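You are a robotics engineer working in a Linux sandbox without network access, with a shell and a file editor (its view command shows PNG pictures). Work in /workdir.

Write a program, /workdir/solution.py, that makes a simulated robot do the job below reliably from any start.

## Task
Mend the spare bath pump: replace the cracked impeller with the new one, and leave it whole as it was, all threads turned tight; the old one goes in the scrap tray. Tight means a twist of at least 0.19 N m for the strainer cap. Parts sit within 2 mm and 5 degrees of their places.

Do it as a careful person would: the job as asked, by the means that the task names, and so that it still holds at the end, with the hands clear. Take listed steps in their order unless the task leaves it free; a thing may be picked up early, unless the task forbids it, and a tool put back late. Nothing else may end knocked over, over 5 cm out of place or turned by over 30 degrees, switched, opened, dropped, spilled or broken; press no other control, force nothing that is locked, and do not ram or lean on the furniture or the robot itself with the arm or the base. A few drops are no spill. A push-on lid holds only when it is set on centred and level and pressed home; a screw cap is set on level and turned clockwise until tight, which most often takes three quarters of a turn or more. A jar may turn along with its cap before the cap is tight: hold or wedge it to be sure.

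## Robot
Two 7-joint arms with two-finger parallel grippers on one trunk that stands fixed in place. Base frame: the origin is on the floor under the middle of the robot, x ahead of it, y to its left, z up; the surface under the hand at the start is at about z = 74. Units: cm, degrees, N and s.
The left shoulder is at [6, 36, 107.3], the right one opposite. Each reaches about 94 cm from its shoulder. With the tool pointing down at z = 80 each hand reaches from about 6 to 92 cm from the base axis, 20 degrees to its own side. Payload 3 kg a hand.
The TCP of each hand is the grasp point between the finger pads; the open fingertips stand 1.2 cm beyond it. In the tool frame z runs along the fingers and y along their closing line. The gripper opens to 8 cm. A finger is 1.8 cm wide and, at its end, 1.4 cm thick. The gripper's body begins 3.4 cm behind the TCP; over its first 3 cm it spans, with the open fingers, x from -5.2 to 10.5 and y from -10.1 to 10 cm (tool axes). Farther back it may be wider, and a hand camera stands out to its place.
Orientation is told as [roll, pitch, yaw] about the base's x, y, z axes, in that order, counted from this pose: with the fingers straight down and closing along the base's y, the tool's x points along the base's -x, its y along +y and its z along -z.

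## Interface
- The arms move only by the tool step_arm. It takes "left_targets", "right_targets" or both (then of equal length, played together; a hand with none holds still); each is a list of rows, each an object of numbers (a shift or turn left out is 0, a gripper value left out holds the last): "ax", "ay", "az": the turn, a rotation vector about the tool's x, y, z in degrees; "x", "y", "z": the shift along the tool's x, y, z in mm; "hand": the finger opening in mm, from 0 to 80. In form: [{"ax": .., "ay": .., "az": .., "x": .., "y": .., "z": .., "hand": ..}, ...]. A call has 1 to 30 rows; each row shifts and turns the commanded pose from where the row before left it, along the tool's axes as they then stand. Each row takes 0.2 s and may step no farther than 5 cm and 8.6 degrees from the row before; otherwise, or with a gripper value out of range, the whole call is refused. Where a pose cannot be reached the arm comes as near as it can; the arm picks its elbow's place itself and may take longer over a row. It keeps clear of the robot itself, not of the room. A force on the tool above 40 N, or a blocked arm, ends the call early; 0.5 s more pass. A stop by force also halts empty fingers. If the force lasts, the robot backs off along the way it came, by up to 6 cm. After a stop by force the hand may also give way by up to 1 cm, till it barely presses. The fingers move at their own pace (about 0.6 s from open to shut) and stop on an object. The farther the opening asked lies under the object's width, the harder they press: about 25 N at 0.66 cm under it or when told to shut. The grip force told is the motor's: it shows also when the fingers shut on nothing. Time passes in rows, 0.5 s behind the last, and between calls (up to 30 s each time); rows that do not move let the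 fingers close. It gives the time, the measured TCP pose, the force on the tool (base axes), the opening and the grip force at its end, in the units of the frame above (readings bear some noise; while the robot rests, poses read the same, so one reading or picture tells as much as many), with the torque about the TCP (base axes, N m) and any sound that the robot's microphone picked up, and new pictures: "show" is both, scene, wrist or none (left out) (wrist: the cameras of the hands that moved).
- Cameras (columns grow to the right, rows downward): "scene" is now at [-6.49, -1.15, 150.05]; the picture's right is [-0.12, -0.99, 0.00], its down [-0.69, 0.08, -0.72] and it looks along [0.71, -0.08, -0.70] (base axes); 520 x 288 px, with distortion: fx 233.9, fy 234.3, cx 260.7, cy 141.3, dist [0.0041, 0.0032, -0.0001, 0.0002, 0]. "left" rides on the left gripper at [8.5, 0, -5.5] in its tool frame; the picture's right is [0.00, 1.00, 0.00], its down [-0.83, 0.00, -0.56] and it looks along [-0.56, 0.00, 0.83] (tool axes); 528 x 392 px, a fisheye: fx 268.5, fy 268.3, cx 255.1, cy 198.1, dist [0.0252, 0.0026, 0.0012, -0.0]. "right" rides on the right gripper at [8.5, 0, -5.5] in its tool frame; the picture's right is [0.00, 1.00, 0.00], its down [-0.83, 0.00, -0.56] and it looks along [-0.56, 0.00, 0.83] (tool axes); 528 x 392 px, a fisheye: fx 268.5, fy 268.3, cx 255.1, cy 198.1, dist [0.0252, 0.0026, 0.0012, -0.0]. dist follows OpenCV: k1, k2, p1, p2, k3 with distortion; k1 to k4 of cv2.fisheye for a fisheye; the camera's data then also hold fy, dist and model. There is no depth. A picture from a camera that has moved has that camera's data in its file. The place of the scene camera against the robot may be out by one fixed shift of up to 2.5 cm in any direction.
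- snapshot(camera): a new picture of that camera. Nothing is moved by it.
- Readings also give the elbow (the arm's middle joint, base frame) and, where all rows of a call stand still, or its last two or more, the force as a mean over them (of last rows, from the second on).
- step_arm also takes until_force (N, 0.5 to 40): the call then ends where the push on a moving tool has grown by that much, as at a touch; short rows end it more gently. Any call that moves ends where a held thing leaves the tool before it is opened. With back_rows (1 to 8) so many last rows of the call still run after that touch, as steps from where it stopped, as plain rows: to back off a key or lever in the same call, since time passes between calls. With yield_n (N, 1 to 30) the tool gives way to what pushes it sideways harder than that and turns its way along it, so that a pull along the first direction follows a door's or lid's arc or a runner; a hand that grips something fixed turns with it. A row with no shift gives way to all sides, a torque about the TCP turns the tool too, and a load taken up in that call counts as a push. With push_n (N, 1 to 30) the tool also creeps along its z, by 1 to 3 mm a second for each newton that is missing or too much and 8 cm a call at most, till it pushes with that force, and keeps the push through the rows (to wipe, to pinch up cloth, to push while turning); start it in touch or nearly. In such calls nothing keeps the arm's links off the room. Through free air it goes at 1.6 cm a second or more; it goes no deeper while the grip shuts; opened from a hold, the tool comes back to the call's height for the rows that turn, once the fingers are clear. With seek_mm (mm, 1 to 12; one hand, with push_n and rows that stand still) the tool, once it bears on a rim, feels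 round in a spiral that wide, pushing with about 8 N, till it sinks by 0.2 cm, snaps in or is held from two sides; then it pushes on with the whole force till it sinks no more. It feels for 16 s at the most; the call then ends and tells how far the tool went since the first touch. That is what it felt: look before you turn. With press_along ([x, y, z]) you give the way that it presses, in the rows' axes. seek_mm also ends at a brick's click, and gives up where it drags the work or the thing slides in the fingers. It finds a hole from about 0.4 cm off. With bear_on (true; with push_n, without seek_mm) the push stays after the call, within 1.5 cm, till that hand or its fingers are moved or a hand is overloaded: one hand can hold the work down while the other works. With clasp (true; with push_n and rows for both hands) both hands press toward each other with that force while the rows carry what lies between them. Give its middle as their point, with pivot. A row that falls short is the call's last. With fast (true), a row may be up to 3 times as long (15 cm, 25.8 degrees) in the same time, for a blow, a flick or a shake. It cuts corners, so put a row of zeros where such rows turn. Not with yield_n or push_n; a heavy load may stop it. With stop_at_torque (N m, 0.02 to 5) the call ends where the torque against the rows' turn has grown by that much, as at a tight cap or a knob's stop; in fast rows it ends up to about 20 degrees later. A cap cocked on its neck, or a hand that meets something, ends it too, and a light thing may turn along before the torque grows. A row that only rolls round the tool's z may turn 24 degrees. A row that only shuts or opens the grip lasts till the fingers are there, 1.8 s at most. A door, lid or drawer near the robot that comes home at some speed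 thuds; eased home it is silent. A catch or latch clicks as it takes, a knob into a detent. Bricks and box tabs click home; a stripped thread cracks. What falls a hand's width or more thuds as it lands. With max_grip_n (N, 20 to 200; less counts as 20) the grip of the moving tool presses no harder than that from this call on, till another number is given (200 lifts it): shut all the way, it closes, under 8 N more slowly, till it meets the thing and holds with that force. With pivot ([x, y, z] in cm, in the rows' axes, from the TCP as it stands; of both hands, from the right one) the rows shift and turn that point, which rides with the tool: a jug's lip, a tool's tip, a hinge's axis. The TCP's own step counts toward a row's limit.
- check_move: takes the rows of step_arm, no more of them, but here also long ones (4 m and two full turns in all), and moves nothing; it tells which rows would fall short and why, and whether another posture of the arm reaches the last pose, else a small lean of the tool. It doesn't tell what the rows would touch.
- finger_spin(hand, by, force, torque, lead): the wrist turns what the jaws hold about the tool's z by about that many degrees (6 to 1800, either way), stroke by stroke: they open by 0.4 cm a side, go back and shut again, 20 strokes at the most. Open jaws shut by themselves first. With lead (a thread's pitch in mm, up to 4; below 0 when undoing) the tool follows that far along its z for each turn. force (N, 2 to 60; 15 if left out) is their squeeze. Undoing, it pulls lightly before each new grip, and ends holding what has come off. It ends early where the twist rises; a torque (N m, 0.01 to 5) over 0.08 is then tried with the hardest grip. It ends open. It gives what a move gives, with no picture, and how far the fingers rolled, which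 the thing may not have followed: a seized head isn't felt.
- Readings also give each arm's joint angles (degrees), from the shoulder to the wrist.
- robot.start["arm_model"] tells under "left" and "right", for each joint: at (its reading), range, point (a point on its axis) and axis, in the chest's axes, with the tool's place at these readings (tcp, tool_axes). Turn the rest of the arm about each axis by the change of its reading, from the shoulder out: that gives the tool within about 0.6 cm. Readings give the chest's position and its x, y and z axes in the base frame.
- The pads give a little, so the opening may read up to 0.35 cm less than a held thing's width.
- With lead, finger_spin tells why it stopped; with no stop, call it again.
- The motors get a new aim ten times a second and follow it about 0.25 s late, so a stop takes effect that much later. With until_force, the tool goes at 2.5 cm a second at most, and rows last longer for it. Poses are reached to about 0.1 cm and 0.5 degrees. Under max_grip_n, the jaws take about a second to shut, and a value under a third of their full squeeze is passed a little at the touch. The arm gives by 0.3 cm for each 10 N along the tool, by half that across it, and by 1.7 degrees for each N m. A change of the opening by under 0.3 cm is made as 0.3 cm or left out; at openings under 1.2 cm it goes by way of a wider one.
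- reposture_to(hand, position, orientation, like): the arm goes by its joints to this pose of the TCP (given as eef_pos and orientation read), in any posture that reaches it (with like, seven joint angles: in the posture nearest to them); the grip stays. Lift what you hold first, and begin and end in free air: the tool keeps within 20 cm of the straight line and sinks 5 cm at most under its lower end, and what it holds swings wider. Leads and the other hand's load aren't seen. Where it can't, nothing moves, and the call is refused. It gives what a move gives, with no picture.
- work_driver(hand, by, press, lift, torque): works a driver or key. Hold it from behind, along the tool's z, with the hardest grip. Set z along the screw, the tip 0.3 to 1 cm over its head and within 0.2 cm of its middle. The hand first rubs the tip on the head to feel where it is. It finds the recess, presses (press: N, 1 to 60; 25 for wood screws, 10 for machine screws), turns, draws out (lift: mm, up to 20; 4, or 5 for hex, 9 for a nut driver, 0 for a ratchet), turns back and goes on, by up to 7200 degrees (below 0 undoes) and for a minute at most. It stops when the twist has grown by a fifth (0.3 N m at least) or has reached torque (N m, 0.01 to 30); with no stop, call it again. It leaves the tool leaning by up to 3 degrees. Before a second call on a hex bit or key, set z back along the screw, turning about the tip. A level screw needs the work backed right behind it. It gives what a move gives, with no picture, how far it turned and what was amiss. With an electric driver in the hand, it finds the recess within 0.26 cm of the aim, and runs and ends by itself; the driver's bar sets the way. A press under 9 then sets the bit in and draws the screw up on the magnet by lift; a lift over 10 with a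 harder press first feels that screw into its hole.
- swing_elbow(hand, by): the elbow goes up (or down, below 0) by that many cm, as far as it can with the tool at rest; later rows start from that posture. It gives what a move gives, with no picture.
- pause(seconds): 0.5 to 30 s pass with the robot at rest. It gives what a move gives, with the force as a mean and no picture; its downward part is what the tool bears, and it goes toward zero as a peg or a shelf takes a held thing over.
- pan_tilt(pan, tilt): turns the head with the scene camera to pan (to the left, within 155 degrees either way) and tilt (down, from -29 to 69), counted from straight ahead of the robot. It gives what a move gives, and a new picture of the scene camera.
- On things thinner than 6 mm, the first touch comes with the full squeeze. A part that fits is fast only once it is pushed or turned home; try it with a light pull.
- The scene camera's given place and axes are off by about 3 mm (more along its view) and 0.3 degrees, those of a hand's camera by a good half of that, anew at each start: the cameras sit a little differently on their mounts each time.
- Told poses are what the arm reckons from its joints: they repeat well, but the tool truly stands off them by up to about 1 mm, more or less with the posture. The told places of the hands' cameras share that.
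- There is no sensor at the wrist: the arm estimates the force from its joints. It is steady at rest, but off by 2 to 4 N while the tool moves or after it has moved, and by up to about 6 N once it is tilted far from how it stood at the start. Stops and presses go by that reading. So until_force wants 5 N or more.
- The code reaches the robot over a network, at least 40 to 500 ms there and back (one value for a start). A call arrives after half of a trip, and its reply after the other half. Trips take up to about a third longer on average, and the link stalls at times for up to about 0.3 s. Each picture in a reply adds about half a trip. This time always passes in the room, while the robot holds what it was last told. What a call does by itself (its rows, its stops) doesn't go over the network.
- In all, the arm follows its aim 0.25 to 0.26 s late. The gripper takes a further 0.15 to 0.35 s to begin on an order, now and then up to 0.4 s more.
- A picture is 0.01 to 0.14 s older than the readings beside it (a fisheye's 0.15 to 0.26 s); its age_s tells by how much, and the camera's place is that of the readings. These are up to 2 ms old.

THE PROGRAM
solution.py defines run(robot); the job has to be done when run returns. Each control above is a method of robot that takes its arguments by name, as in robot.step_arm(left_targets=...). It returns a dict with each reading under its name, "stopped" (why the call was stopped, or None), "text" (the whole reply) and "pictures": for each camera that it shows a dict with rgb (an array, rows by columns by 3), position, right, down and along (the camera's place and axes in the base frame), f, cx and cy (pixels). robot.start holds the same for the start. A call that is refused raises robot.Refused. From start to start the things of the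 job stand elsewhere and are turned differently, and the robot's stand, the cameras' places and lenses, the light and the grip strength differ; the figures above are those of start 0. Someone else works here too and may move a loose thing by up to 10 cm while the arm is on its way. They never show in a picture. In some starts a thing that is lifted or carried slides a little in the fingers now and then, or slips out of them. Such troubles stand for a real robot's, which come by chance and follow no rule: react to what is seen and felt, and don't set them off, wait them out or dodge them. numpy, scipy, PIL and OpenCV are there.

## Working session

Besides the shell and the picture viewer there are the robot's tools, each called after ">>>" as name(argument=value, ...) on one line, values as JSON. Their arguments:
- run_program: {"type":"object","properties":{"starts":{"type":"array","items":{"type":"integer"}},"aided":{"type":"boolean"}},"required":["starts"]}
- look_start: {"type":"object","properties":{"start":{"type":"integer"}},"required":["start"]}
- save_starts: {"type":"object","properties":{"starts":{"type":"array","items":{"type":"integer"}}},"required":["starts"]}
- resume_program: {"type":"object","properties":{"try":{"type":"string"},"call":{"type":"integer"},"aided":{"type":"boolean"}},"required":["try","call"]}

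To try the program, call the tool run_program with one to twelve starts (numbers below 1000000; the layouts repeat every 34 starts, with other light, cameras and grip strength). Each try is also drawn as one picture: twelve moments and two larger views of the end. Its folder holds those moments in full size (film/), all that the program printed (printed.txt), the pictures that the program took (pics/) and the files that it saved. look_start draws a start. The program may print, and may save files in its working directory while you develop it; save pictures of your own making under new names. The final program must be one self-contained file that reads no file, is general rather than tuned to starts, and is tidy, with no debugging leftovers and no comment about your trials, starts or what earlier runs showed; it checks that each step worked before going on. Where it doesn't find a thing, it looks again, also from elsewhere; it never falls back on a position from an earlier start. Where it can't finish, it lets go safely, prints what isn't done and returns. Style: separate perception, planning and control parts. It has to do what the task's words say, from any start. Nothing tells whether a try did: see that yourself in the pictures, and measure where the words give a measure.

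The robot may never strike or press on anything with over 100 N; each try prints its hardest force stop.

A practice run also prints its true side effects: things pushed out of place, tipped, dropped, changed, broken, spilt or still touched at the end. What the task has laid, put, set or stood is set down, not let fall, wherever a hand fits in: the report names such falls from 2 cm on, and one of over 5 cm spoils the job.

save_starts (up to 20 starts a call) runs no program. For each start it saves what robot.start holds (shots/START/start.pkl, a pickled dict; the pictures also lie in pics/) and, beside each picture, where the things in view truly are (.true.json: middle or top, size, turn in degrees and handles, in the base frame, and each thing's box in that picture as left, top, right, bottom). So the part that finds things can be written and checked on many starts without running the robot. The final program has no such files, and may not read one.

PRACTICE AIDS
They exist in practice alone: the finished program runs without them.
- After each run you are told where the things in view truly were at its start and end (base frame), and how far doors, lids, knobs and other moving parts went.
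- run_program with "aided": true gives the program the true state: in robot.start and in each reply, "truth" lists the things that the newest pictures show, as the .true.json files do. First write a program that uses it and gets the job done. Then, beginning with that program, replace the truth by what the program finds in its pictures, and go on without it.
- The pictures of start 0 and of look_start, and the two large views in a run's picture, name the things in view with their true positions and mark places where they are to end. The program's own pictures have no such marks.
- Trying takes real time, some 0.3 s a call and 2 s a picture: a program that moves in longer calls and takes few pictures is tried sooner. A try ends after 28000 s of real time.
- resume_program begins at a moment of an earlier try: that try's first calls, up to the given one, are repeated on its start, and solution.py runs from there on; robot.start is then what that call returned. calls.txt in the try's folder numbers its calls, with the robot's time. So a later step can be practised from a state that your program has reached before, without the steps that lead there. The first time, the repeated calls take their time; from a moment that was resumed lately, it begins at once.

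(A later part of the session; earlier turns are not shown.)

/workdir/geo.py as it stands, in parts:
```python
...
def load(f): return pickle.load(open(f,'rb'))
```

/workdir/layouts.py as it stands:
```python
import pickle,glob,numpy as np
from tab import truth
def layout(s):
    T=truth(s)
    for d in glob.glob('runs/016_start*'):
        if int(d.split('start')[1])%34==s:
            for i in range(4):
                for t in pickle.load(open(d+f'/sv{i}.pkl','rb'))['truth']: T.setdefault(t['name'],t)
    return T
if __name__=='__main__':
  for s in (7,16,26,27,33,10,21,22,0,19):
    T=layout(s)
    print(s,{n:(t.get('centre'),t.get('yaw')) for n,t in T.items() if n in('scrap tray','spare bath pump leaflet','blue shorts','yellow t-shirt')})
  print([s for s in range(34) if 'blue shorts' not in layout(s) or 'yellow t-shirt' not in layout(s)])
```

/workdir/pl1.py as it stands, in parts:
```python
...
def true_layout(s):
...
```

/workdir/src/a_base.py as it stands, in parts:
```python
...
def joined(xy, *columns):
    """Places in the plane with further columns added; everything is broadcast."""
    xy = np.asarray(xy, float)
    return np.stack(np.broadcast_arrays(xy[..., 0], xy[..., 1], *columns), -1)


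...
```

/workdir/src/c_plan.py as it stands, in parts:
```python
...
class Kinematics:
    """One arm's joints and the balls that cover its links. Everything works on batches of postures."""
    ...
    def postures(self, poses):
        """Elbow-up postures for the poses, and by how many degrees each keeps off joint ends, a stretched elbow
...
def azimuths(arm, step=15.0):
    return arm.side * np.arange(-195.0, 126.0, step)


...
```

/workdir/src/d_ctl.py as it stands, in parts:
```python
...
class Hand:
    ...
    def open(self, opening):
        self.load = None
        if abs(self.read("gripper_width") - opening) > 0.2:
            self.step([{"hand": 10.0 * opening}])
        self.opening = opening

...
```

```bash
cd /workdir; cat src/z_dev.py; cat mk.sh lg.sh vv.py; cat dev.py; wc -l mock.py; ls; ls runs | tail -30
```

```text
# ---- development wrapper ----
import pickle as _pk, sys as _sys, time as _time, traceback as _tb
_NAMES={PUMP:'strainer cap',CAP:'strainer cap',FILTER:'pump filter',COVER:'pump cover',OLD:'cracked impeller',NEW:'new impeller'}
np.set_printoptions(suppress=True,precision=2,linewidth=200)
_LOG=[]; _S={'n':0,'t':0,'calls':0,'truth':{}}
def _who():
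    f=_sys._getframe(2); out=[]; part=''
    while f:
        if isinstance(f.f_locals.get('self'),Job) and f.f_code.co_name not in('run','wrapped','take_apart','build_up','clear_up'):
            out.append(f.f_code.co_name)
            if not part and isinstance(f.f_locals.get('part'),Part): part=f.f_locals['part'].name
        f=f.f_back
    return '/'.join(out[::-1])+':'+part.replace(' ','_')
def _log(*a): _LOG.append('%6.1f c%d '%(_S['t'],_S['calls'])+' '.join(str(x) for x in a))
class _Proxy:
    def __init__(s,r): s._r=r; s.start=r.start; s.Refused=r.Refused
    def __getattr__(s,name):
        def call(**kw):
            try: r=getattr(s._r,name)(**kw)
            except s._r.Refused as e: _log('REFUSED',name,_who(),e); raise
            _S['t']=r.get('time',_S['t']); _S['calls']+=1
            if name=='snapshot':
                p=r['pictures'][kw['camera']]; _S['n']+=1; p['n']=_S['n']; p['who']=_who(); p['truth']=r.get('truth'); p['cam']=kw['camera']
                p['hand']={h:(x.pose.copy(),x.misplacement.copy(),x.load and x.load.name) for h,x in _S['job'].hands.items()}
                _pk.dump({k:v for k,v in p.items()},open('v%03d.pkl'%_S['n'],'wb'))
            else:
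                h=kw.get('hand') or ('left' if 'left_targets' in kw else 'right'); o=OTHER[h]
                skip=('time','eef_pos','orientation','force:','ft_torque','gripper_width','joint angles','elbow','chest','head pan','joints allow')
                ex=[l for l in r['text'].split('\n') if not any(k in l[:28] for k in skip)]
                rows=kw.get(h+'_targets') or []
                _log(name[:4],h[0],_who(),len(rows),{k:v for k,v in kw.items() if k in('until_force','stop_at_torque')} or '',rows[0].get('hand','') if rows else '',r[h+'_eef_pos'],'F',r[h+'_force'],'Tz',r[h+'_ft_torque'][2],r[o+'_ft_torque'][2],'w',r[h+'_gripper_width'],r[h+'_grip_force'],'j4',r[h+'_joint angles'][3],('STOP '+r['stopped']) if r['stopped'] else '',' | '.join(ex))
            return r
        return call
_find_round=find_round
def find_round(view,shape,foot,around,reach):
    p,fit=_find_round(view,shape,foot,around,reach)
    if _sys._getframe(1).f_code.co_name not in('find_height','<listcomp>'):
        parts=[k for k,v in SHAPES.items() if v is shape]; n=_NAMES[parts[0]] if parts else 'neck'
        t=[t for t in view.picture.get('truth') or [] if t['name']==n]
        _log('SEE v%03d'%view.picture['n'],_who(),n.replace(' ','_'),'foot %.2f'%foot,p,'fit %.2f'%fit,'off',p-around,*(('err',p-t[0]['centre'][:2],t[0]['foot_top_z'],'tilt',t[0]['tilt']) if t else ()))
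    return p,fit
def _trace(name):
    f=globals()[name]
    def g(*a,**k):
        r=f(*a,**k); _log('CALC',name,str(r).replace('\n',' ').replace('array','')[:700]); return r
    globals()[name]=g
for _n in('find_height','camera_misplacement','find_barb','plan_station'): _trace(_n)
_trace('find_dish')
_run=run; _init=Job.__init__; _letgo=Job.let_go
def _i(self,r): _init(self,r); _S['job']=self
def _l(self): _log(_tb.format_exc()); _letgo(self)
Job.__init__=_i; Job.let_go=_l
def run(robot):
    t0=_time.time()
    try: _run(_Proxy(robot))
    except Exception as e:
        _log(_tb.format_exc()); print('CRASH',type(e).__name__,str(e)[:200])
    print('t=%.0f real=%.0f'%(_S['t'],_time.time()-t0))
    open('log.txt','w').write('\n'.join(_LOG)+'\n')
#!/bin/bash
cd /workdir
if [ "$1" = final ]; then cat src/[a-d]_*.py > solution.py; else cat src/[a-d]_*.py src/z_dev.py > solution.py; fi
python3 -c "import solution" && wc -l solution.py
#!/bin/bash
# lg.sh run start from to [grep] [width]
awk -v a=$3 -v b=$4 '{c=substr($2,2)+0; if($2~/^c[0-9]+$/ && c>=a && c<=b) print}' runs/$1_start$2/log.txt | grep -E "${5:-.}" | sed -E 's/^ *[0-9.]* //; s/step //; s/SEE //; s/ tilt 0$//; s/  */ /g; s/.until_force.: /uf/; s/.stop_at_torque.: /st/; s/ j4 [0-9.]*//; s/stopped in (row [0-9]+) \([a-z]* hand\): /\1 /; s/; the commanded.*//; s/np.float64//g; s/strainer_cap/cap/g; s/_impeller//g; s/pump_(cover|filter)/\1/; s/\[ /[/g' | cut -c1-${6:-170}
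import sys,pickle,cv2,numpy as np
# vv.py out cols scale run:start:n ...
out,cols,scale=sys.argv[1],int(sys.argv[2]),float(sys.argv[3]); ims=[]
for a in sys.argv[4:]:
    r,s,n=a.split(':'); p=pickle.load(open(f'/workdir/runs/{r}_start{s}/v{int(n):03d}.pkl','rb'))
    im=cv2.resize(p['rgb'][...,::-1],None,fx=scale,fy=scale,interpolation=cv2.INTER_CUBIC); cv2.putText(im,a+' '+p['who'][-28:],(4,14),0,0.45,(0,0,255),1); ims.append(im)
while len(ims)%cols: ims.append(ims[0]*0)
cv2.imwrite(out,np.vstack([np.hstack(ims[i:i+cols]) for i in range(0,len(ims),cols)]))
import pickle,time,sys,glob
for f in sorted(glob.glob('/workdir/src/[a-d]_*.py')): exec(compile(open(f).read(),f,'exec'))
np.set_printoptions(suppress=True,precision=2,linewidth=220)
load=lambda f:pickle.load(open(f,'rb'))
97 mock.py
d1.py
d2.py
dev.py
e1.py
e10.py
e11.py
e12.py
e13.py
e2.py
e3.py
e4.py
e5.py
e6.py
e7.py
e8.py
e9.py
geo.py
kin0.py
layouts.py
lg.sh
lib0.py
mall.sh
mk.sh
mock.py
mont.py
p1.py
p2.py
p3.py
pics
pl1.py
runs
shots
solution.py
src
src_v1
start0
tab.py
view
vv.py
016_start1
016_start10
016_start16
016_start19
016_start21
016_start22
016_start27
016_start39
016_start59
016_start6
016_start8
017_start0
017_start22
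017_start7
018_start0
018_start22
018_start7
019_start7
020_start0
020_start1
020_start10
020_start11
020_start13
020_start15
020_start16
020_start21
020_start22
020_start23
020_start28
020_start5
```

```bash
cd /workdir; ls runs/020_start5 | grep -v '^v[0-9]'; cat runs/020_start5/printed.txt; ls runs/020_start5/film; grep -n "left the tool" runs/020_start*/log.txt | cut -c1-330; cat mock.py
```

```text
calls.txt
film
film.png
log.txt
pics
printed.txt
solution.py
Stopped, because the left arm did not get where it was sent: stopped in row 4 (left hand): the held thing left the tool; the commanded pose is now the measured one. Not done: fit the new impeller, the cover and the filter; turn the strainer cap tight; leave the cracked impeller in the scrap tray and the pump in its place.
t=401 real=1113
00_0s.png
01_24s.png
02_47s.png
03_64s.png
04_91s.png
05_115s.png
06_147s.png
07_186s.png
08_230s.png
09_271s.png
10_339s.png
11_401s.png
runs/020_start28/log.txt:175: 309.8 c177 step r take_out/lift:strainer_cap 5   [74.05, -8.64, 90.53] F [0.2, -1.3, -0.9] Tz 0.27 0.28 w 2.38 0.1 j4 68.0 STOP stopped in row 5 (right hand): the held thing left the tool; the commanded pose is now the measured one stopped in row 5 (right hand): the held thing left the tool; the com
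runs/020_start5/log.txt:254: 378.2 c256 step l put_in/insert/travel:filter 4   [85.48, 12.33, 88.05] F [1.7, -0.7, -1.2] Tz -0.04 0.73 w 3.46 0.1 j4 66.5 STOP stopped in row 4 (left hand): the held thing left the tool; the commanded pose is now the measured one heard: thud | stopped in row 4 (left hand): the held thing left the 
runs/020_start5/log.txt:273:<run_path>.Trouble: the left arm did not get where it was sent: stopped in row 4 (left hand): the held thing left the tool; the commanded pose is now the measured one
import dev,sys,time,traceback,copy
from dev import *
from pl1 import true_layout
class Refused(Exception): pass
class Mock:
    Refused=Refused
    def __init__(s,n,verbose=False):
        s.start=load(f'shots/{n}/start.pkl'); s.L=true_layout(n); s.K={h:Kinematics(h,s.start) for h in SIDE}
        s.r={k:v for k,v in s.start.items() if k.startswith(('left_','right_'))}
        s.pose={h:np.array([*s.r[h+'_eef_pos'],0,0.]) for h in SIDE}; s.q={h:np.array(s.r[h+'_joint angles']) for h in SIDE}
        s.at={p:joined(s.L.pump,p.seat) for p in (PUMP,CAP,FILTER,COVER,OLD)}; s.at[CAP][2]=81.; s.at[NEW]=joined(s.L.dish[0],DISH_FLOOR)
        s.barb=s.L.barb; s.home=(s.L.pump.copy(),s.barb); s.held={h:None for h in SIDE}; s.thread=0.; s.S=furniture(s.L); s.worst=(9,''); s.calls=0; s.rows=0; s.dq=0; s.v=verbose
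    def out(s,stopped=None):
        s.calls+=1
        for h in SIDE:
            s.r[h+'_eef_pos']=s.pose[h][:3].tolist(); s.r[h+'_joint angles']=s.q[h].tolist()
            s.r[h+'_orientation']=Rotation.from_matrix(tool_axes(s.pose[h])@STRAIGHT_DOWN).as_euler('xyz',degrees=True).tolist()
            s.r[h+'_ft_torque']=[0,0,min(0,s.thread*0.25)*(1 if s.held[h]=='body' else -1)]
        return dict(s.r,stopped=stopped,pictures={})
    def check(s,h,ps,qs):
        o=OTHER[h]; S=s.S+s.K[o].solids(s.pose[o],s.q[o])
        g=min(gap(hand_points(ps,s.r[h+'_gripper_width']),S).min(),gap(s.K[h].balls(qs),S,s.K[h].radii).min())
        if g<s.worst[0]: s.worst=(round(float(g),1),who())
        s.dq=max(s.dq,np.abs(s.K[h].postures(ps[-1:])[0][0]-qs[-1]).max())
    def step_arm(s,left_targets=None,right_targets=None,**o):
        h='left' if left_targets else 'right'; ps=[];qs=[]; stopped=None
        for row in left_targets or right_targets:
            s.rows+=1; p=s.pose[h]; A=tool_axes(p); xyz=p[:3]+A@np.array([row.get(k,0) for k in 'xyz'])/10
            A=A@Rotation.from_rotvec([row.get('a'+k,0) for k in 'xyz'],degrees=True).as_matrix()
            n=np.array([*xyz,p[3]+wrap(bearing(A[:,1])-90-p[3]),math.degrees(math.atan2(A[2,0],-A[2,2]))])
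            part=s.held[h]
            if part is CAP and s.held[OTHER[h]]=='body' and length(s.at[CAP][:2]-s.at[PUMP][:2])<0.5 and s.at[CAP][2]<81.9 and not(s.thread>=899 and n[3]>=p[3]-0.01):
                t=s.thread+n[3]-p[3]
                if t<0 and 'stop_at_torque' in o: n[3]-=t+0.5; t=-0.5; stopped='torque'
                s.thread=min(t,900); s.at[CAP][2]=81+0.8*max(s.thread,0)/900; n[2]=min(n[2],s.at[CAP][2]+CAP.grasp+0.2)
            elif isinstance(part,Part):
                if 'until_force' in o:
                    inpump=part is not PUMP and length(n[:2]-s.at[PUMP][:2])<1
                    fl=(part.seat if inpump else s.L.floor_at(n[:2]))+part.grasp
                    if n[2]<fl: n[2]=fl; stopped='force'
                for k in ((PUMP,CAP,FILTER,COVER,OLD,NEW) if part is PUMP else (part,)):
                    if k is part or k is not PUMP and length(s.at[k][:2]-s.at[PUMP][:2]+(n-p)[:2])<0.5: s.at[k]=s.at[k]+(n-p)[:3]
                if part is PUMP: s.barb+=n[3]-p[3]
            q,e=s.K[h].solve(s.q[h][None],n[None],4)
            if e[0]>0.5: raise RuntimeError('unreachable %s %s'%(n,q))
            s.pose[h],s.q[h]=n,q[0]; ps.append(n); qs.append(q[0])
            if 'hand' in row:
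                s.held[h]=None; w=row['hand']/10
                if w==0:
                    if n[4]>60 and length(n[:2]-s.at[PUMP][:2])<0.6: s.held[h]='body'; w=5.6
                    else:
                        c=[k for k in (CAP,FILTER,COVER,OLD,NEW) if length(s.at[k]+UP*k.grasp-n[:3])<0.6]
                        if c: s.held[h]=PUMP if c[0] is CAP and s.thread<100 and s.held[OTHER[h]]!='body' else c[0]; w=c[0].width
                s.r[h+'_gripper_width']=w
            if stopped: break
        s.check(h,np.array(ps),np.array(qs))
        if s.v: print(who(),h[0],s.pose[h],s.r[h+'_gripper_width'],s.worst[0])
        return s.out(stopped)
    def reposture_to(s,hand,position,orientation,like):
        s.pose[hand][:3]=position; s.q[hand]=s.K[hand].solve(np.array([like]),s.pose[hand][None],6)[0][0]; return s.out()
    def pause(s,seconds): return s.out()
    def snapshot(s,camera):
        r=s.out(); p=s.pose[camera]; r['pictures']={camera:p[:3]+tool_axes(p)@CAMERA_IN_TOOL}; return r
def who():
    f=sys._getframe(1); out=[]; part=''
    while f:
        if isinstance(f.f_locals.get('self'),Job) and f.f_code.co_name!='run':
            out.append(f.f_code.co_name)
            if not part and isinstance(f.f_locals.get('part'),Part): part=f.f_locals['part'].name
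        f=f.f_back
    return '/'.join(out[::-1])+':'+part[:3]
class V:
    def __init__(s,eye,m): s.eye=eye
def fr(view,shape,foot,around,reach):
    ks=[k for k,v in SHAPES.items() if v is shape] or [PUMP]; p=M.at[ks[0]][:2].copy()
    return (p,0.5) if length(p-around)<=reach else (around,0.)
dev.find_dish=lambda v,c,a:M.L.tray; dev.View=V; dev.find_round=fr; dev.find_barb=lambda v,c:(M.barb,0.2); dev.read_layout=lambda v:M.L0
dev.camera_misplacement=lambda *a:(np.zeros(2),0.); dev.find_height=lambda v,sh,foot,a:(foot,0.5); dev.print=lambda *a:None
_pr=dev.plan_route; RT=[]
def pr(*a):
    t=time.time()
    try: r=_pr(*a)
    except Trouble:
        arm,st,g,op,S,ld=a
        for nm,p in (('start',st),('goal',g)):
            ps=np.array([raised(p,z) for z in (0,3,6,10,15)]); j,e=arm.postures(ps)
            print('   ',nm,p,'hand',gap(hand_points(ps,op,ld),S).round(1),'links',(gap(arm.balls(j),S,arm.radii)-1).round(1),'ease',(e/5).round(1),j[0].round())
        print('    leaflet',M.L.leaflet,'pump',M.at[PUMP],'other',J.hands[OTHER[arm.name]].pose)
        raise
    RT.append((round(time.time()-t,1),len(r))); return r
dev.plan_route=pr
if __name__=='__main__':
  for n in sys.argv[1:]:
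    M=Mock(int(n.rstrip('v')),n.endswith('v')); M.L0=true_layout(int(n.rstrip('v'))); M.L0.barb=None; t0=time.time(); RT.clear()
    try: J=Job(M); [f() for _,f in J.steps()]; res='ok'
    except Exception as e: res='FAIL %s @%s'%(e,'/'.join(f.name for f in traceback.extract_tb(e.__traceback__)[2:]))
    print(n,res,'gap',M.worst,'dq %.0f calls %d rows %d cpu %.0f route %s/%.0f'%(M.dq,M.calls,M.rows,time.time()-t0,max(RT or [0]),sum(r[0] for r in RT)),'home %.1f %.0f'%(length(M.at[PUMP][:2]-M.home[0]),wrap(M.barb-M.home[1])),'tray %.1f'%length(M.at[OLD][:2]-M.L.tray[0]),flush=True)
```

```bash
cd /workdir; n=$(grep -n "left the tool" runs/020_start5/log.txt | head -1 | cut -d: -f1); sed -n "$((n-14)),$((n+16))p" runs/020_start5/log.txt | cut -c1-260
```

```text
 362.4 c242 repo l put_in/sits_home/sight/travel:cover 0   [69.36, 4.46, 89.78] F [2.3, -0.3, -0.8] Tz -0.3 0.72 w 4.81 0.0 j4 95.5  
 362.4 c243 SEE v042 put_in/sits_home/sight:cover pump_cover foot 81.60 [69.45  4.41] fit 0.49 off [ 0.08 -0.02] err [-0.05  0.01] [81.6, 84.2] tilt 0
 362.4 c244 CALC find_height (81.57013234823832, 0.3921808898448944)
 364.4 c245 step l put_in/take:filter 1  68.0 [69.36, 4.46, 89.78] F [2.3, -0.3, -0.8] Tz -0.27 0.73 w 6.82 0.0 j4 95.5  
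 366.2 c246 step l put_in/take/travel:filter 5   [85.46, 12.39, 89.9] F [1.6, -1.8, -1.0] Tz -0.12 0.75 w 6.82 0.2 j4 67.0  
 367.0 c247 repo l put_in/take/travel:filter 0   [85.41, 12.36, 89.84] F [1.4, -1.6, -2.0] Tz -0.05 0.74 w 6.82 0.2 j4 67.3  
 368.2 c248 step l put_in/take/travel:filter 2   [85.45, 12.34, 81.34] F [1.1, -2.5, -0.3] Tz 0.02 0.74 w 6.82 0.0 j4 63.0  
 369.1 c249 repo l put_in/take/travel:filter 0   [85.45, 12.35, 81.36] F [1.1, -2.5, -0.2] Tz 0.03 0.74 w 6.82 0.0 j4 63.0  
 369.1 c250 SEE v044 put_in/take/spot:filter pump_filter foot 74.00 [85.45 12.36] fit 0.69 off [0.   0.01] err [-0.05  0.06] [74.0, 76.6] tilt 0
 370.2 c251 step l put_in/take/grasp:filter 1   [85.45, 12.35, 81.36] F [1.1, -2.5, -0.3] Tz 0.03 0.75 w 6.82 0.0 j4 63.0  
 373.0 c252 step l put_in/take/grasp:filter 11 {'until_force': 8.0}  [85.43, 12.36, 75.86] F [2.3, -2.5, 0.1] Tz 0.07 0.76 w 6.82 0.0 j4 57.2  
 373.0 c253 SEE v045 put_in/take/grasp:filter pump_filter foot 74.00 [85.38 12.39] fit 0.55 off [-0.08  0.03] err [-0.12  0.09] [74.0, 76.6] tilt 0
 375.0 c254 step l put_in/take/grasp:filter 1  0.0 [85.44, 12.36, 75.85] F [2.4, -2.4, 0.2] Tz 0.06 0.75 w 4.45 38.0 j4 57.1  
 376.2 c255 step l put_in/take/lift:filter 3   [85.39, 12.37, 78.77] F [1.0, -1.5, -1.1] Tz 0.0 0.74 w 4.45 38.0 j4 60.7  
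 378.2 c256 step l put_in/insert/travel:filter 4   [85.48, 12.33, 88.05] F [1.7, -0.7, -1.2] Tz -0.04 0.73 w 3.46 0.1 j4 66.5 STOP stopped in row 4 (left hand): the held thing left the tool; the commanded pose is now the measured one heard: thud | stopped in r
 378.2 c256 Traceback (most recent call last):
  File "solution.py", line 1594, in run
    steps[0][1]()
    ~~~~~~~~~~~^^
  File "solution.py", line 1555, in build_up
    self.put_in(part)
    ~~~~~~~~~~~^^^^^^
  File "solution.py", line 1536, in put_in
    elif not self.insert(part):
             ~~~~~~~~~~~^^^^^^
  File "solution.py", line 1490, in insert
    self.travel(worker, raised(seat))
    ~~~~~~~~~~~^^^^^^^^^^^^^^^^^^^^^^
  File "solution.py", line 1005, in travel
    hand.move(waypoint)
    ~~~~~~~~~^^^^^^^^^^
```

```bash
cd /workdir; sed -n 254p runs/020_start5/log.txt; sed -n '274,300p' runs/020_start5/log.txt | cut -c1-200; sed -n 170,182p runs/020_start28/log.txt | cut -c1-420; python3 - <<'E'
import pickle
p=pickle.load(open('/workdir/runs/020_start5/v045.pkl','rb'))
for t in p['truth']: print(t)
E
```

```text
 378.2 c256 step l put_in/insert/travel:filter 4   [85.48, 12.33, 88.05] F [1.7, -0.7, -1.2] Tz -0.04 0.73 w 3.46 0.1 j4 66.5 STOP stopped in row 4 (left hand): the held thing left the tool; the commanded pose is now the measured one heard: thud | stopped in row 4 (left hand): the held thing left the tool; the commanded pose is now the measured one

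 379.6 c257 step l _l/let_go/put_aside/stand/travel:filter 4   [85.48, 12.33, 78.82] F [1.6, -1.5, 0.1] Tz 0.07 0.74 w 0.0 21.7 j4 60.6  
 381.1 c258 step l _l/let_go: 1  64.5 [85.46, 12.35, 78.79] F [1.2, -1.7, -0.3] Tz 0.13 0.72 w 6.48 0.0 j4 60.6  
 383.9 c259 step l _l/let_go: 11 {'until_force': 15.0}  [85.48, 12.34, 84.34] F [0.4, -1.5, 1.6] Tz -0.1 0.72 w 6.48 0.0 j4 65.0  
 387.8 c260 step l _l/let_go/rest/travel: 16   [51.93, 39.99, 112.0] F [2.8, -1.5, 0.8] Tz 0.02 0.7 w 6.48 0.1 j4 129.6  
 388.8 c261 repo l _l/let_go/rest/travel: 0   [51.93, 39.97, 112.01] F [2.4, -0.6, 1.2] Tz 0.02 0.72 w 6.48 0.2 j4 129.6  
 390.1 c262 step r _l/let_go/withdraw: 1  80.0 [69.5, 3.96, 79.46] F [2.9, 0.9, -0.3] Tz 0.7 0.01 w 8.0 0.0 j4 70.9  
 391.5 c263 step r _l/let_go/withdraw: 4   [70.12, 0.2, 79.4] F [2.3, 1.4, -0.4] Tz 0.62 0.04 w 8.0 0.2 j4 72.4  
 392.9 c264 step r _l/let_go/withdraw: 4   [70.2, 0.1, 93.4] F [1.8, -0.1, -1.4] Tz 0.53 0.03 w 8.0 0.0 j4 84.2  
 395.8 c265 step r _l/let_go: 11 {'until_force': 15.0}  [70.26, 0.04, 98.89] F [2.6, 1.6, -2.2] Tz 0.56 0.0 w 8.0 0.1 j4 86.0  
 399.4 c266 step r _l/let_go/rest/travel: 15   [52.12, -40.21, 111.82] F [0.6, 1.6, 0.1] Tz 0.08 -0.15 w 8.0 0.0 j4 129.4  
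 400.6 c267 repo r _l/let_go/rest/travel: 0   [52.0, -40.03, 112.01] F [-0.2, -0.2, 1.2] Tz 0.02 -0.16 w 8.0 0.0 j4 129.4  
 299.7 c172 step r unscrew/grip_cap: 1  74.0 [74.01, -8.65, 84.96] F [-0.5, -1.3, -1.1] Tz 0.08 0.08 w 7.39 0.0 j4 68.3  
 302.0 c173 step r unscrew/grip_cap: 8   [74.05, -8.72, 85.0] F [-0.9, -0.2, -1.5] Tz 0.17 0.28 w 7.39 0.0 j4 97.7  
 303.9 c174 step r unscrew/grip_cap: 1  0.0 [74.05, -8.67, 85.0] F [-0.7, -0.1, -1.4] Tz 0.19 0.36 w 5.68 37.5 j4 97.6  
 306.7 c175 step r unscrew: 10   [74.05, -8.66, 85.04] F [0.1, -1.0, -0.7] Tz 0.03 0.2 w 5.68 36.8 j4 67.5  
 308.0 c176 step r unscrew/cap_is_free: 3   [74.0, -8.64, 85.68] F [-0.9, -0.5, -2.7] Tz 0.13 0.24 w 5.68 37.4 j4 67.8  
 309.8 c177 step r take_out/lift:strainer_cap 5   [74.05, -8.64, 90.53] F [0.2, -1.3, -0.9] Tz 0.27 0.28 w 2.38 0.1 j4 68.0 STOP stopped in row 5 (right hand): the held thing left the tool; the commanded pose is now the measured one stopped in row 5 (right hand): the held thing left the tool; the commanded pose is now the measured one
 311.8 c178 step r take_out/recover:strainer_cap 1  74.0 [74.04, -8.64, 90.53] F [0.1, -1.3, -1.1] Tz 0.26 0.28 w 7.42 0.1 j4 68.0  
 312.7 c179 step r take_out/recover:strainer_cap 1   [74.04, -8.67, 92.46] F [-0.2, -0.8, -1.6] Tz 0.2 0.3 w 7.42 0.0 j4 67.7  
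 314.3 c180 step r take_out/recover/sight/travel:strainer_cap 4   [74.03, -8.68, 89.82] F [-0.2, -0.1, -1.1] Tz 0.14 0.33 w 7.42 0.0 j4 88.7  
 315.4 c181 repo r take_out/recover/sight/travel:strainer_cap 0   [74.02, -8.67, 89.81] F [0.1, -0.5, -0.5] Tz 0.11 0.38 w 7.42 0.1 j4 88.3  
 315.4 c182 SEE v026 take_out/recover/sight:strainer_cap strainer_cap foot 81.80 [74.01 -8.68] fit 0.36 off [-0.01 -0.01] err [-0.09 -0.08] [81.8, 86.3] tilt 0
 315.4 c183 SEE v027 take_out/grasp_in_pump/sight:strainer_cap strainer_cap foot 81.80 [74.02 -8.67] fit 0.36 off [-0.   -0.01] err [-0.08 -0.07] [81.8, 86.3] tilt 0
 315.4 c184 CALC find_height (81.81932892893238, 0.27158212661743164)
{'name': 'spare bath pump', 'centre': [69.0, 5.3, 78.1], 'size': [5.6, 7.7, 8.2], 'yaw': 24.0, 'tilt': 0, 'foot_top_z': [74.0, 82.2]}
{'name': 'new impeller', 'centre': [69.5, 4.4, 82.1], 'size': [3.4, 3.4, 3.0], 'yaw': 93.0, 'tilt': 0, 'foot_top_z': [80.6, 83.6]}
{'name': 'pump cover', 'centre': [69.5, 4.4, 82.9], 'size': [4.7, 4.7, 2.6], 'yaw': 12.0, 'tilt': 0, 'foot_top_z': [81.6, 84.2]}
{'name': 'pump filter', 'centre': [85.5, 12.3, 75.3], 'size': [4.5, 4.5, 2.6], 'yaw': 60.0, 'tilt': 0, 'foot_top_z': [74.0, 76.6]}
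{'name': 'strainer cap', 'centre': [69.5, 20.4, 76.3], 'size': [5.7, 5.7, 4.6], 'yaw': 150.0, 'tilt': 0, 'foot_top_z': [74.0, 78.5]}
{'name': 'cracked impeller', 'centre': [75.5, 10.3, 75.5], 'size': [3.4, 3.4, 3.0], 'yaw': 29.0, 'tilt': 0, 'foot_top_z': [74.0, 77.0]}
{'name': 'pump scrap', 'top': [72.3, -21.0, 74.4], 'size': [12.4, 9.4], 'yaw': 112.0}
{'name': 'spares dish', 'centre': [81.4, 24.9, 74.8], 'size': [13.0, 10.0, 1.6], 'yaw': 97.0, 'tilt': 0, 'foot_top_z': [74.0, 75.6]}
{'name': 'spare bath pump leaflet', 'centre': [49.4, 2.0, 87.3], 'size': [42.0, 19.3, 26.5], 'yaw': 92.0, 'tilt': 0, 'foot_top_z': [74.0, 100.5]}
{'name': 'scrap tray', 'centre': [72.3, -21.0, 74.8], 'size': [13.0, 10.0, 1.6], 'yaw': 112.0, 'tilt': 0, 'foot_top_z': [74.0, 75.6]}
{'name': 'yellow t-shirt', 'centre': [52.2, 41.6, 77.2], 'corners': [[42.3, 46.0, 74.2], [59.2, 31.6, 74.3], [62.3, 36.5, 74.4], [47.4, 53.4, 74.8]], 'top_z': 85.1, 'own_corners': [[60.1, 42.0, 74.1], [52.9, 41.2, 74.1], [47.3, 51.4, 74.1], [57.7, 33.9, 74.1]], 'lies_open': 0.2, 'neck': [43.8, 43.8, 74.5]}
```

View /workdir/runs/020_start5/film.png

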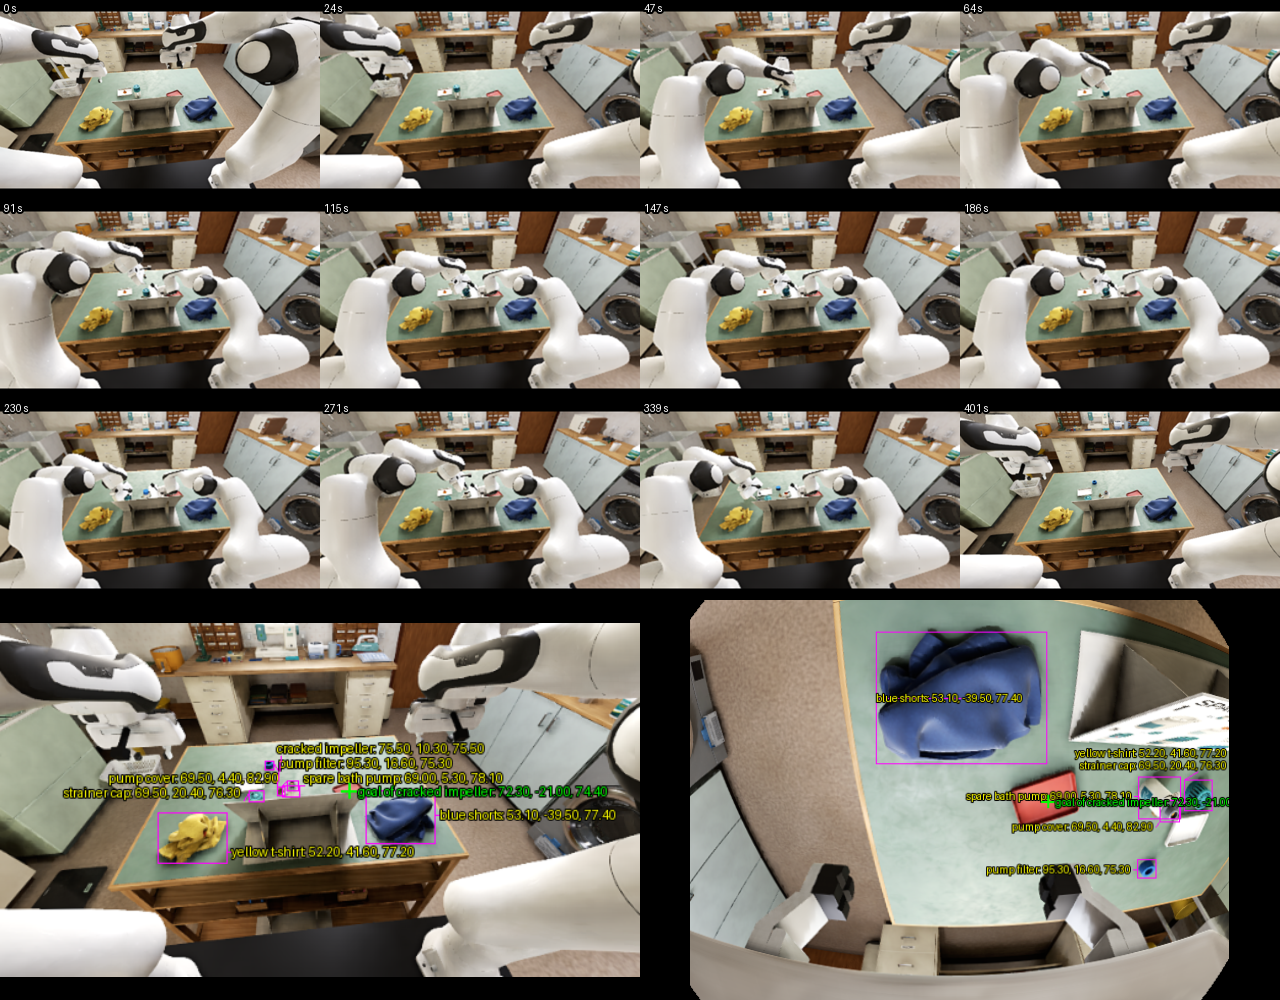

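```bash
cd /workdir; cat runs/020_start10/printed.txt; grep -n "CALC plan_station" runs/020_start10/log.txt | cut -c1-900; grep -n -B12 -A3 Traceback runs/020_start10/log.txt | cut -c1-190 | head -30; python3 - <<'E'
from dev import *
from pl1 import true_layout
p=load('runs/020_start5/v045.pkl'); print(p['hand'])
S=load('shots/10/start.pkl'); L=true_layout(10); print(L)
K=Kinematics('left',S); print(K.limits, K.points, K.tcp)
for lean in (-25,-12,0,16,32,45,55):
    ps=joined(np.array([94.5,32.7]),76.5,azimuths(K),lean); j,e=K.postures(ps); print(lean,e.round().astype(int))
    k=e.argmax(); print('    ',ps[k],j[k].round())
E
```

```text
Stopped, because the cover could not be brought near the pump. Not done: fit the new impeller, the cover and the filter; turn the strainer cap tight; leave the cracked impeller in the scrap tray and the pump in its place.
t=450 real=1203
19:  39.6 c23 CALC plan_station (Station(holder='right', place=([74.05, 13.78]), hold_azimuth=np.float64(-100.0), work_azimuth=np.float64(80.0), spots={Part(name='cracked impeller', radius=1.7, height=3.0, seat=80.6, grasp=3.25, width=1.1, opening=3.5): ([70.05, 21.78, 77.25, 60.  , 32.  ]), Part(name='strainer cap', radius=2.85, height=4.6, seat=81.8, grasp=3.3, width=5.6, opening=7.4): ([68.05, 33.78, 77.3 , 30.  , 32.  ]), Part(name='filter', radius=2.25, height=2.6, seat=82.5, grasp=1.85, width=4.45, opening=6.8): ([78.05, 37.78, 75.85, 90.  , 32.  ]), Part(name='cover', radius=2.35, height=2.6, seat=81.6, grasp=2.55, width=2.53, opening=4.8): ([ 88.05,  37.78,  76.55, 120.  ,  32.  ])}), ('left', ([78.05, 11.78, 84.3 
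227- 420.8 c229 step l put_in/take:cover 1  48.0 [74.1, 13.71, 89.78] F [0.7, 2.8, 1.5] Tz -0.14 0.28 w 4.76 0.1 j4 85.9  
228- 423.1 c230 step l put_in/take/travel:cover 7   [88.06, 37.91, 82.1] F [-2.5, 2.6, 0.9] Tz 0.0 0.28 w 4.76 0.0 j4 55.4  
229- 424.3 c231 repo l put_in/take/travel:cover 0   [88.07, 37.86, 82.02] F [-2.2, 2.9, 0.0] Tz 0.01 0.26 w 4.76 0.1 j4 55.6  
230- 424.3 c232 SEE v039 put_in/take/spot:cover pump_cover foot 74.00 [89.4  37.25] fit 0.00 off [ 1.32 -0.6 ] err [-5.1   4.55] [74.0, 76.6] tilt 0
231- 424.3 c232 SEE v039 put_in/take/spot:cover pump_cover foot 74.00 [94.58 32.64] fit 0.56 off [ 6.5  -5.21] err [ 0.08 -0.06] [74.0, 76.6] tilt 0
232- 427.5 c233 step l put_in/rescue/release_pump/travel:cover 7   [74.07, 13.7, 95.3] F [1.3, 1.5, 1.1] Tz -0.06 0.3 w 4.76 0.0 j4 85.5  
233- 428.7 c234 repo l put_in/rescue/release_pump/travel:cover 0   [74.1, 13.74, 95.3] F [1.0, 2.4, 2.2] Tz -0.06 0.3 w 4.76 0.2 j4 85.4  
234- 430.2 c235 step r put_in/rescue/release_pump/withdraw:cover 1  80.0 [74.03, 13.3, 79.41] F [0.1, -4.7, 3.2] Tz 0.3 -0.07 w 7.99 0.1 j4 59.0  
235- 431.9 c236 step r put_in/rescue/release_pump/withdraw:cover 4   [73.4, 9.43, 79.45] F [1.7, -2.4, 4.1] Tz 0.42 -0.09 w 7.99 0.2 j4 68.7  
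236- 433.6 c237 step r put_in/rescue/release_pump/withdraw:cover 4   [73.41, 9.44, 93.4] F [0.8, -5.4, 3.6] Tz 0.36 -0.02 w 7.99 0.0 j4 80.6  
237- 438.0 c238 step r put_in/rescue/fetch/bring/take/take_turn/rest/travel:cover 17   [51.98, -40.03, 112.08] F [-0.7, -0.6, 2.0] Tz -0.04 0.0 w 7.99 0.0 j4 129.5  
238- 439.4 c239 repo r put_in/rescue/fetch/bring/take/take_turn/rest/travel:cover 0   [51.99, -39.99, 112.07] F [-0.7, -0.4, 2.7] Tz 0.04 -0.05 w 7.99 0.1 j4 129.4  
239: 439.4 c239 Traceback (most recent call last):
240-  File "solution.py", line 1594, in run
241-    steps[0][1]()
242-    ~~~~~~~~~~~^^
{'left': (array([ 85.5,  12.4,  75.8, 120. ,  32. ]), array([0. , 0.1]), None), 'right': (array([ 69.5,   4. ,  79.4, -80. ,  82.5]), array([0., 0.]), None)}
Layout(pump=array([78. , 11.9]), barb=198.0, dish=(array([80.7, 25.6]), 103.0), tray=(array([ 79.3, -20.4]), 88.0), leaflet=(array([60.,  1.]), -14.0), heaps=[array([[ 68.1, -39.5],
       [ 65.2, -30.7],
       [ 57.7, -25.2],
       [ 48.5, -25.2],
       [ 41. , -30.7],
       [ 38.1, -39.5],
       [ 41. , -48.3],
       [ 48.5, -53.8],
       [ 57.7, -53.8],
       [ 65.2, -48.3]]), array([[64.2, 41.6],
       [61.9, 48.7],
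       [55.9, 53. ],
       [48.5, 53. ],
       [42.5, 48.7],
       [40.2, 41.6],
       [42.5, 34.5],
       [48.5, 30.2],
       [55.9, 30.2],
       [61.9, 34.5]])], parts={Part(name='new impeller', radius=1.7, height=3.0, seat=80.6, grasp=3.25, width=1.1, opening=3.5): (array([80.7, 25.6]), 74.4)})
[[-164.  164.]
 [ -99.   99.]
 [-164.  164.]
 [   6.  174.]
 [-164.  164.]
 [ -33.  179.]
 [-209.  119.]] [[  6.   36.  107.3]
 [  6.   36.  107.3]
 [ -2.8  36.4 137.7]
 [  5.1  35.6 139.9]
 [ 41.8  32.2 126.3]
 [ 41.8  32.2 126.3]
 [ 50.5  31.5 115.6]] [ 50.5  31.5 105.6]
-25 [-20 -20 -20 -20 -20 -20 -20 -20 -20 -20 -20 -20 -20 -20 -20 -20 -20 -20 -20 -20 -20 -20]
     [  94.5   32.7   76.5 -195.   -25. ] [  -2.   86.   17.   16.  -12.   96. -159.]
-12 [-20 -20 -20 -20 -20 -20 -20 -20 -20 -20 -20 -20 -20 -20 -20 -20 -20 -20 -20 -20 -20 -20]
     [  94.5   32.7   76.5 -195.   -12. ] [  -2.   83.   14.   24.  -14.   80. -173.]
0 [-20 -20 -20 -20 -20 -20 -20 -20 -20 -20 -20 -20 -20 -20 -20 -20 -20 -20 -20 -20 -20 -20]
     [  94.5   32.7   76.5 -195.     0. ] [  -5.   74.   13.   44.  -15.   58. -181.]
16 [-20 -20 -20 -20 -20 -20 -20 -20 -20 -20 -20 -20 -20 -20 -20 -20 -20 -20 -20 -20 -20 -20]
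     [  94.5   32.7   76.5 -195.    16. ] [  -9.   80.   22.   42.  -24.   45. -186.]
32 [-20 -20 -20 -20 -20 -20 -20 -20 -20 -20 -20 -20 -20 -20 -20 -20 -20 -20 -20 -20 -20 -20]
     [  94.5   32.7   76.5 -195.    32. ] [ -11.   88.   32.   37.  -31.   30. -189.]
45 [ -2  -2  -4 -20 -20 -20 -20 -20 -20 -20 -20 -20 -20 -20 -20 -20 -20 -20 -20 -20 -20 -20]
     [  94.5   32.7   76.5 -195.    45. ] [ -15.   95.   45.   36.  -47.   17. -187.]
55 [-20 -11  -5 -10 -20 -20 -20 -20 -20 -20 -20 -20 -20 -20 -20 -20 -20 -20 -20 -20 -20 -20]
     [  94.5   32.7   76.5 -165.    55. ] [   0.   89.   -1.   33.  -68.   13. -103.]
```

```bash
cd /workdir; grep -h "SEE" runs/020_start13/log.txt | head -8 | cut -c1-170;  grep -h "SEE" runs/020_start21/log.txt | head -8 | cut -c1-170; python3 vv.py view/a.png 3 0.8 020:13:8 020:13:9 020:13:10 020:21:8 020:21:9 020:21:10
```

```text
  36.0 c23 SEE v007 prepare/find_pump: strainer_cap foot 74.00 [73.41 -1.41] fit 0.47 off [0.21 0.59] err [ 0.01 -0.11] [81.0, 85.6] tilt 0
  49.2 c28 SEE v008 prepare/shift_pump: strainer_cap foot 74.00 [73.53 -1.46] fit 0.36 off [ 0.12 -0.05] err [ 0.13 -0.16] [81.0, 85.6] tilt 0
  53.7 c31 SEE v009 prepare/shift_pump/grasp:pump strainer_cap foot 74.00 [73.06 -1.44] fit 0.10 off [-0.47  0.02] err [-0.34 -0.14] [81.0, 85.6] tilt 0
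  62.4 c37 SEE v010 prepare/find_pump: strainer_cap foot 74.00 [73.54 -1.49] fit 0.48 off [ 0.14 -0.08] err [ 0.14 -0.19] [81.0, 85.6] tilt 0
  73.0 c42 SEE v011 prepare/shift_pump: strainer_cap foot 74.00 [73.54 -1.43] fit 0.36 off [-0.01  0.06] err [ 0.14 -0.13] [81.0, 85.6] tilt 0
  77.7 c45 SEE v012 prepare/shift_pump/grasp:pump strainer_cap foot 74.00 [73.08 -1.46] fit 0.10 off [-0.46 -0.03] err [-0.32 -0.16] [81.0, 85.6] tilt 0
  87.4 c51 SEE v013 prepare/find_pump: strainer_cap foot 74.00 [73.53 -1.5 ] fit 0.47 off [-0.01 -0.01] err [ 0.13 -0.2 ] [81.0, 85.6] tilt 0
  97.8 c56 SEE v014 prepare/shift_pump: strainer_cap foot 74.00 [73.53 -1.44] fit 0.37 off [0.   0.06] err [ 0.13 -0.14] [81.0, 85.6] tilt 0
  28.7 c23 SEE v007 prepare/find_pump: strainer_cap foot 74.00 [ 82.12 -19.59] fit 0.49 off [ 0.52 -0.39] err [ 0.02 -0.09] [81.0, 85.6] tilt 0
  33.6 c26 SEE v008 prepare/shift_pump: strainer_cap foot 74.00 [ 81.96 -19.4 ] fit 0.25 off [-0.16  0.19] err [-0.14  0.1 ] [81.0, 85.6] tilt 0
  36.9 c29 SEE v009 prepare/find_pump: strainer_cap foot 74.00 [ 82.13 -19.58] fit 0.50 off [0.01 0.01] err [ 0.03 -0.08] [81.0, 85.6] tilt 0
  41.8 c32 SEE v010 prepare/shift_pump: strainer_cap foot 74.00 [ 81.92 -19.39] fit 0.24 off [-0.2   0.19] err [-0.18  0.11] [81.0, 85.6] tilt 0
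  45.1 c35 SEE v011 prepare/find_pump: strainer_cap foot 74.00 [ 82.12 -19.57] fit 0.50 off [-0.01  0.01] err [ 0.02 -0.07] [81.0, 85.6] tilt 0
  50.0 c38 SEE v012 prepare/shift_pump: strainer_cap foot 74.00 [ 81.95 -19.39] fit 0.23 off [-0.17  0.18] err [-0.15  0.11] [81.0, 85.6] tilt 0
  53.2 c41 SEE v013 prepare/find_pump: strainer_cap foot 74.00 [ 82.13 -19.59] fit 0.50 off [ 0.01 -0.02] err [ 0.03 -0.09] [81.0, 85.6] tilt 0
  58.0 c44 SEE v014 prepare/shift_pump: strainer_cap foot 74.00 [ 81.98 -19.39] fit 0.24 off [-0.15  0.19] err [-0.12  0.11] [81.0, 85.6] tilt 0
```

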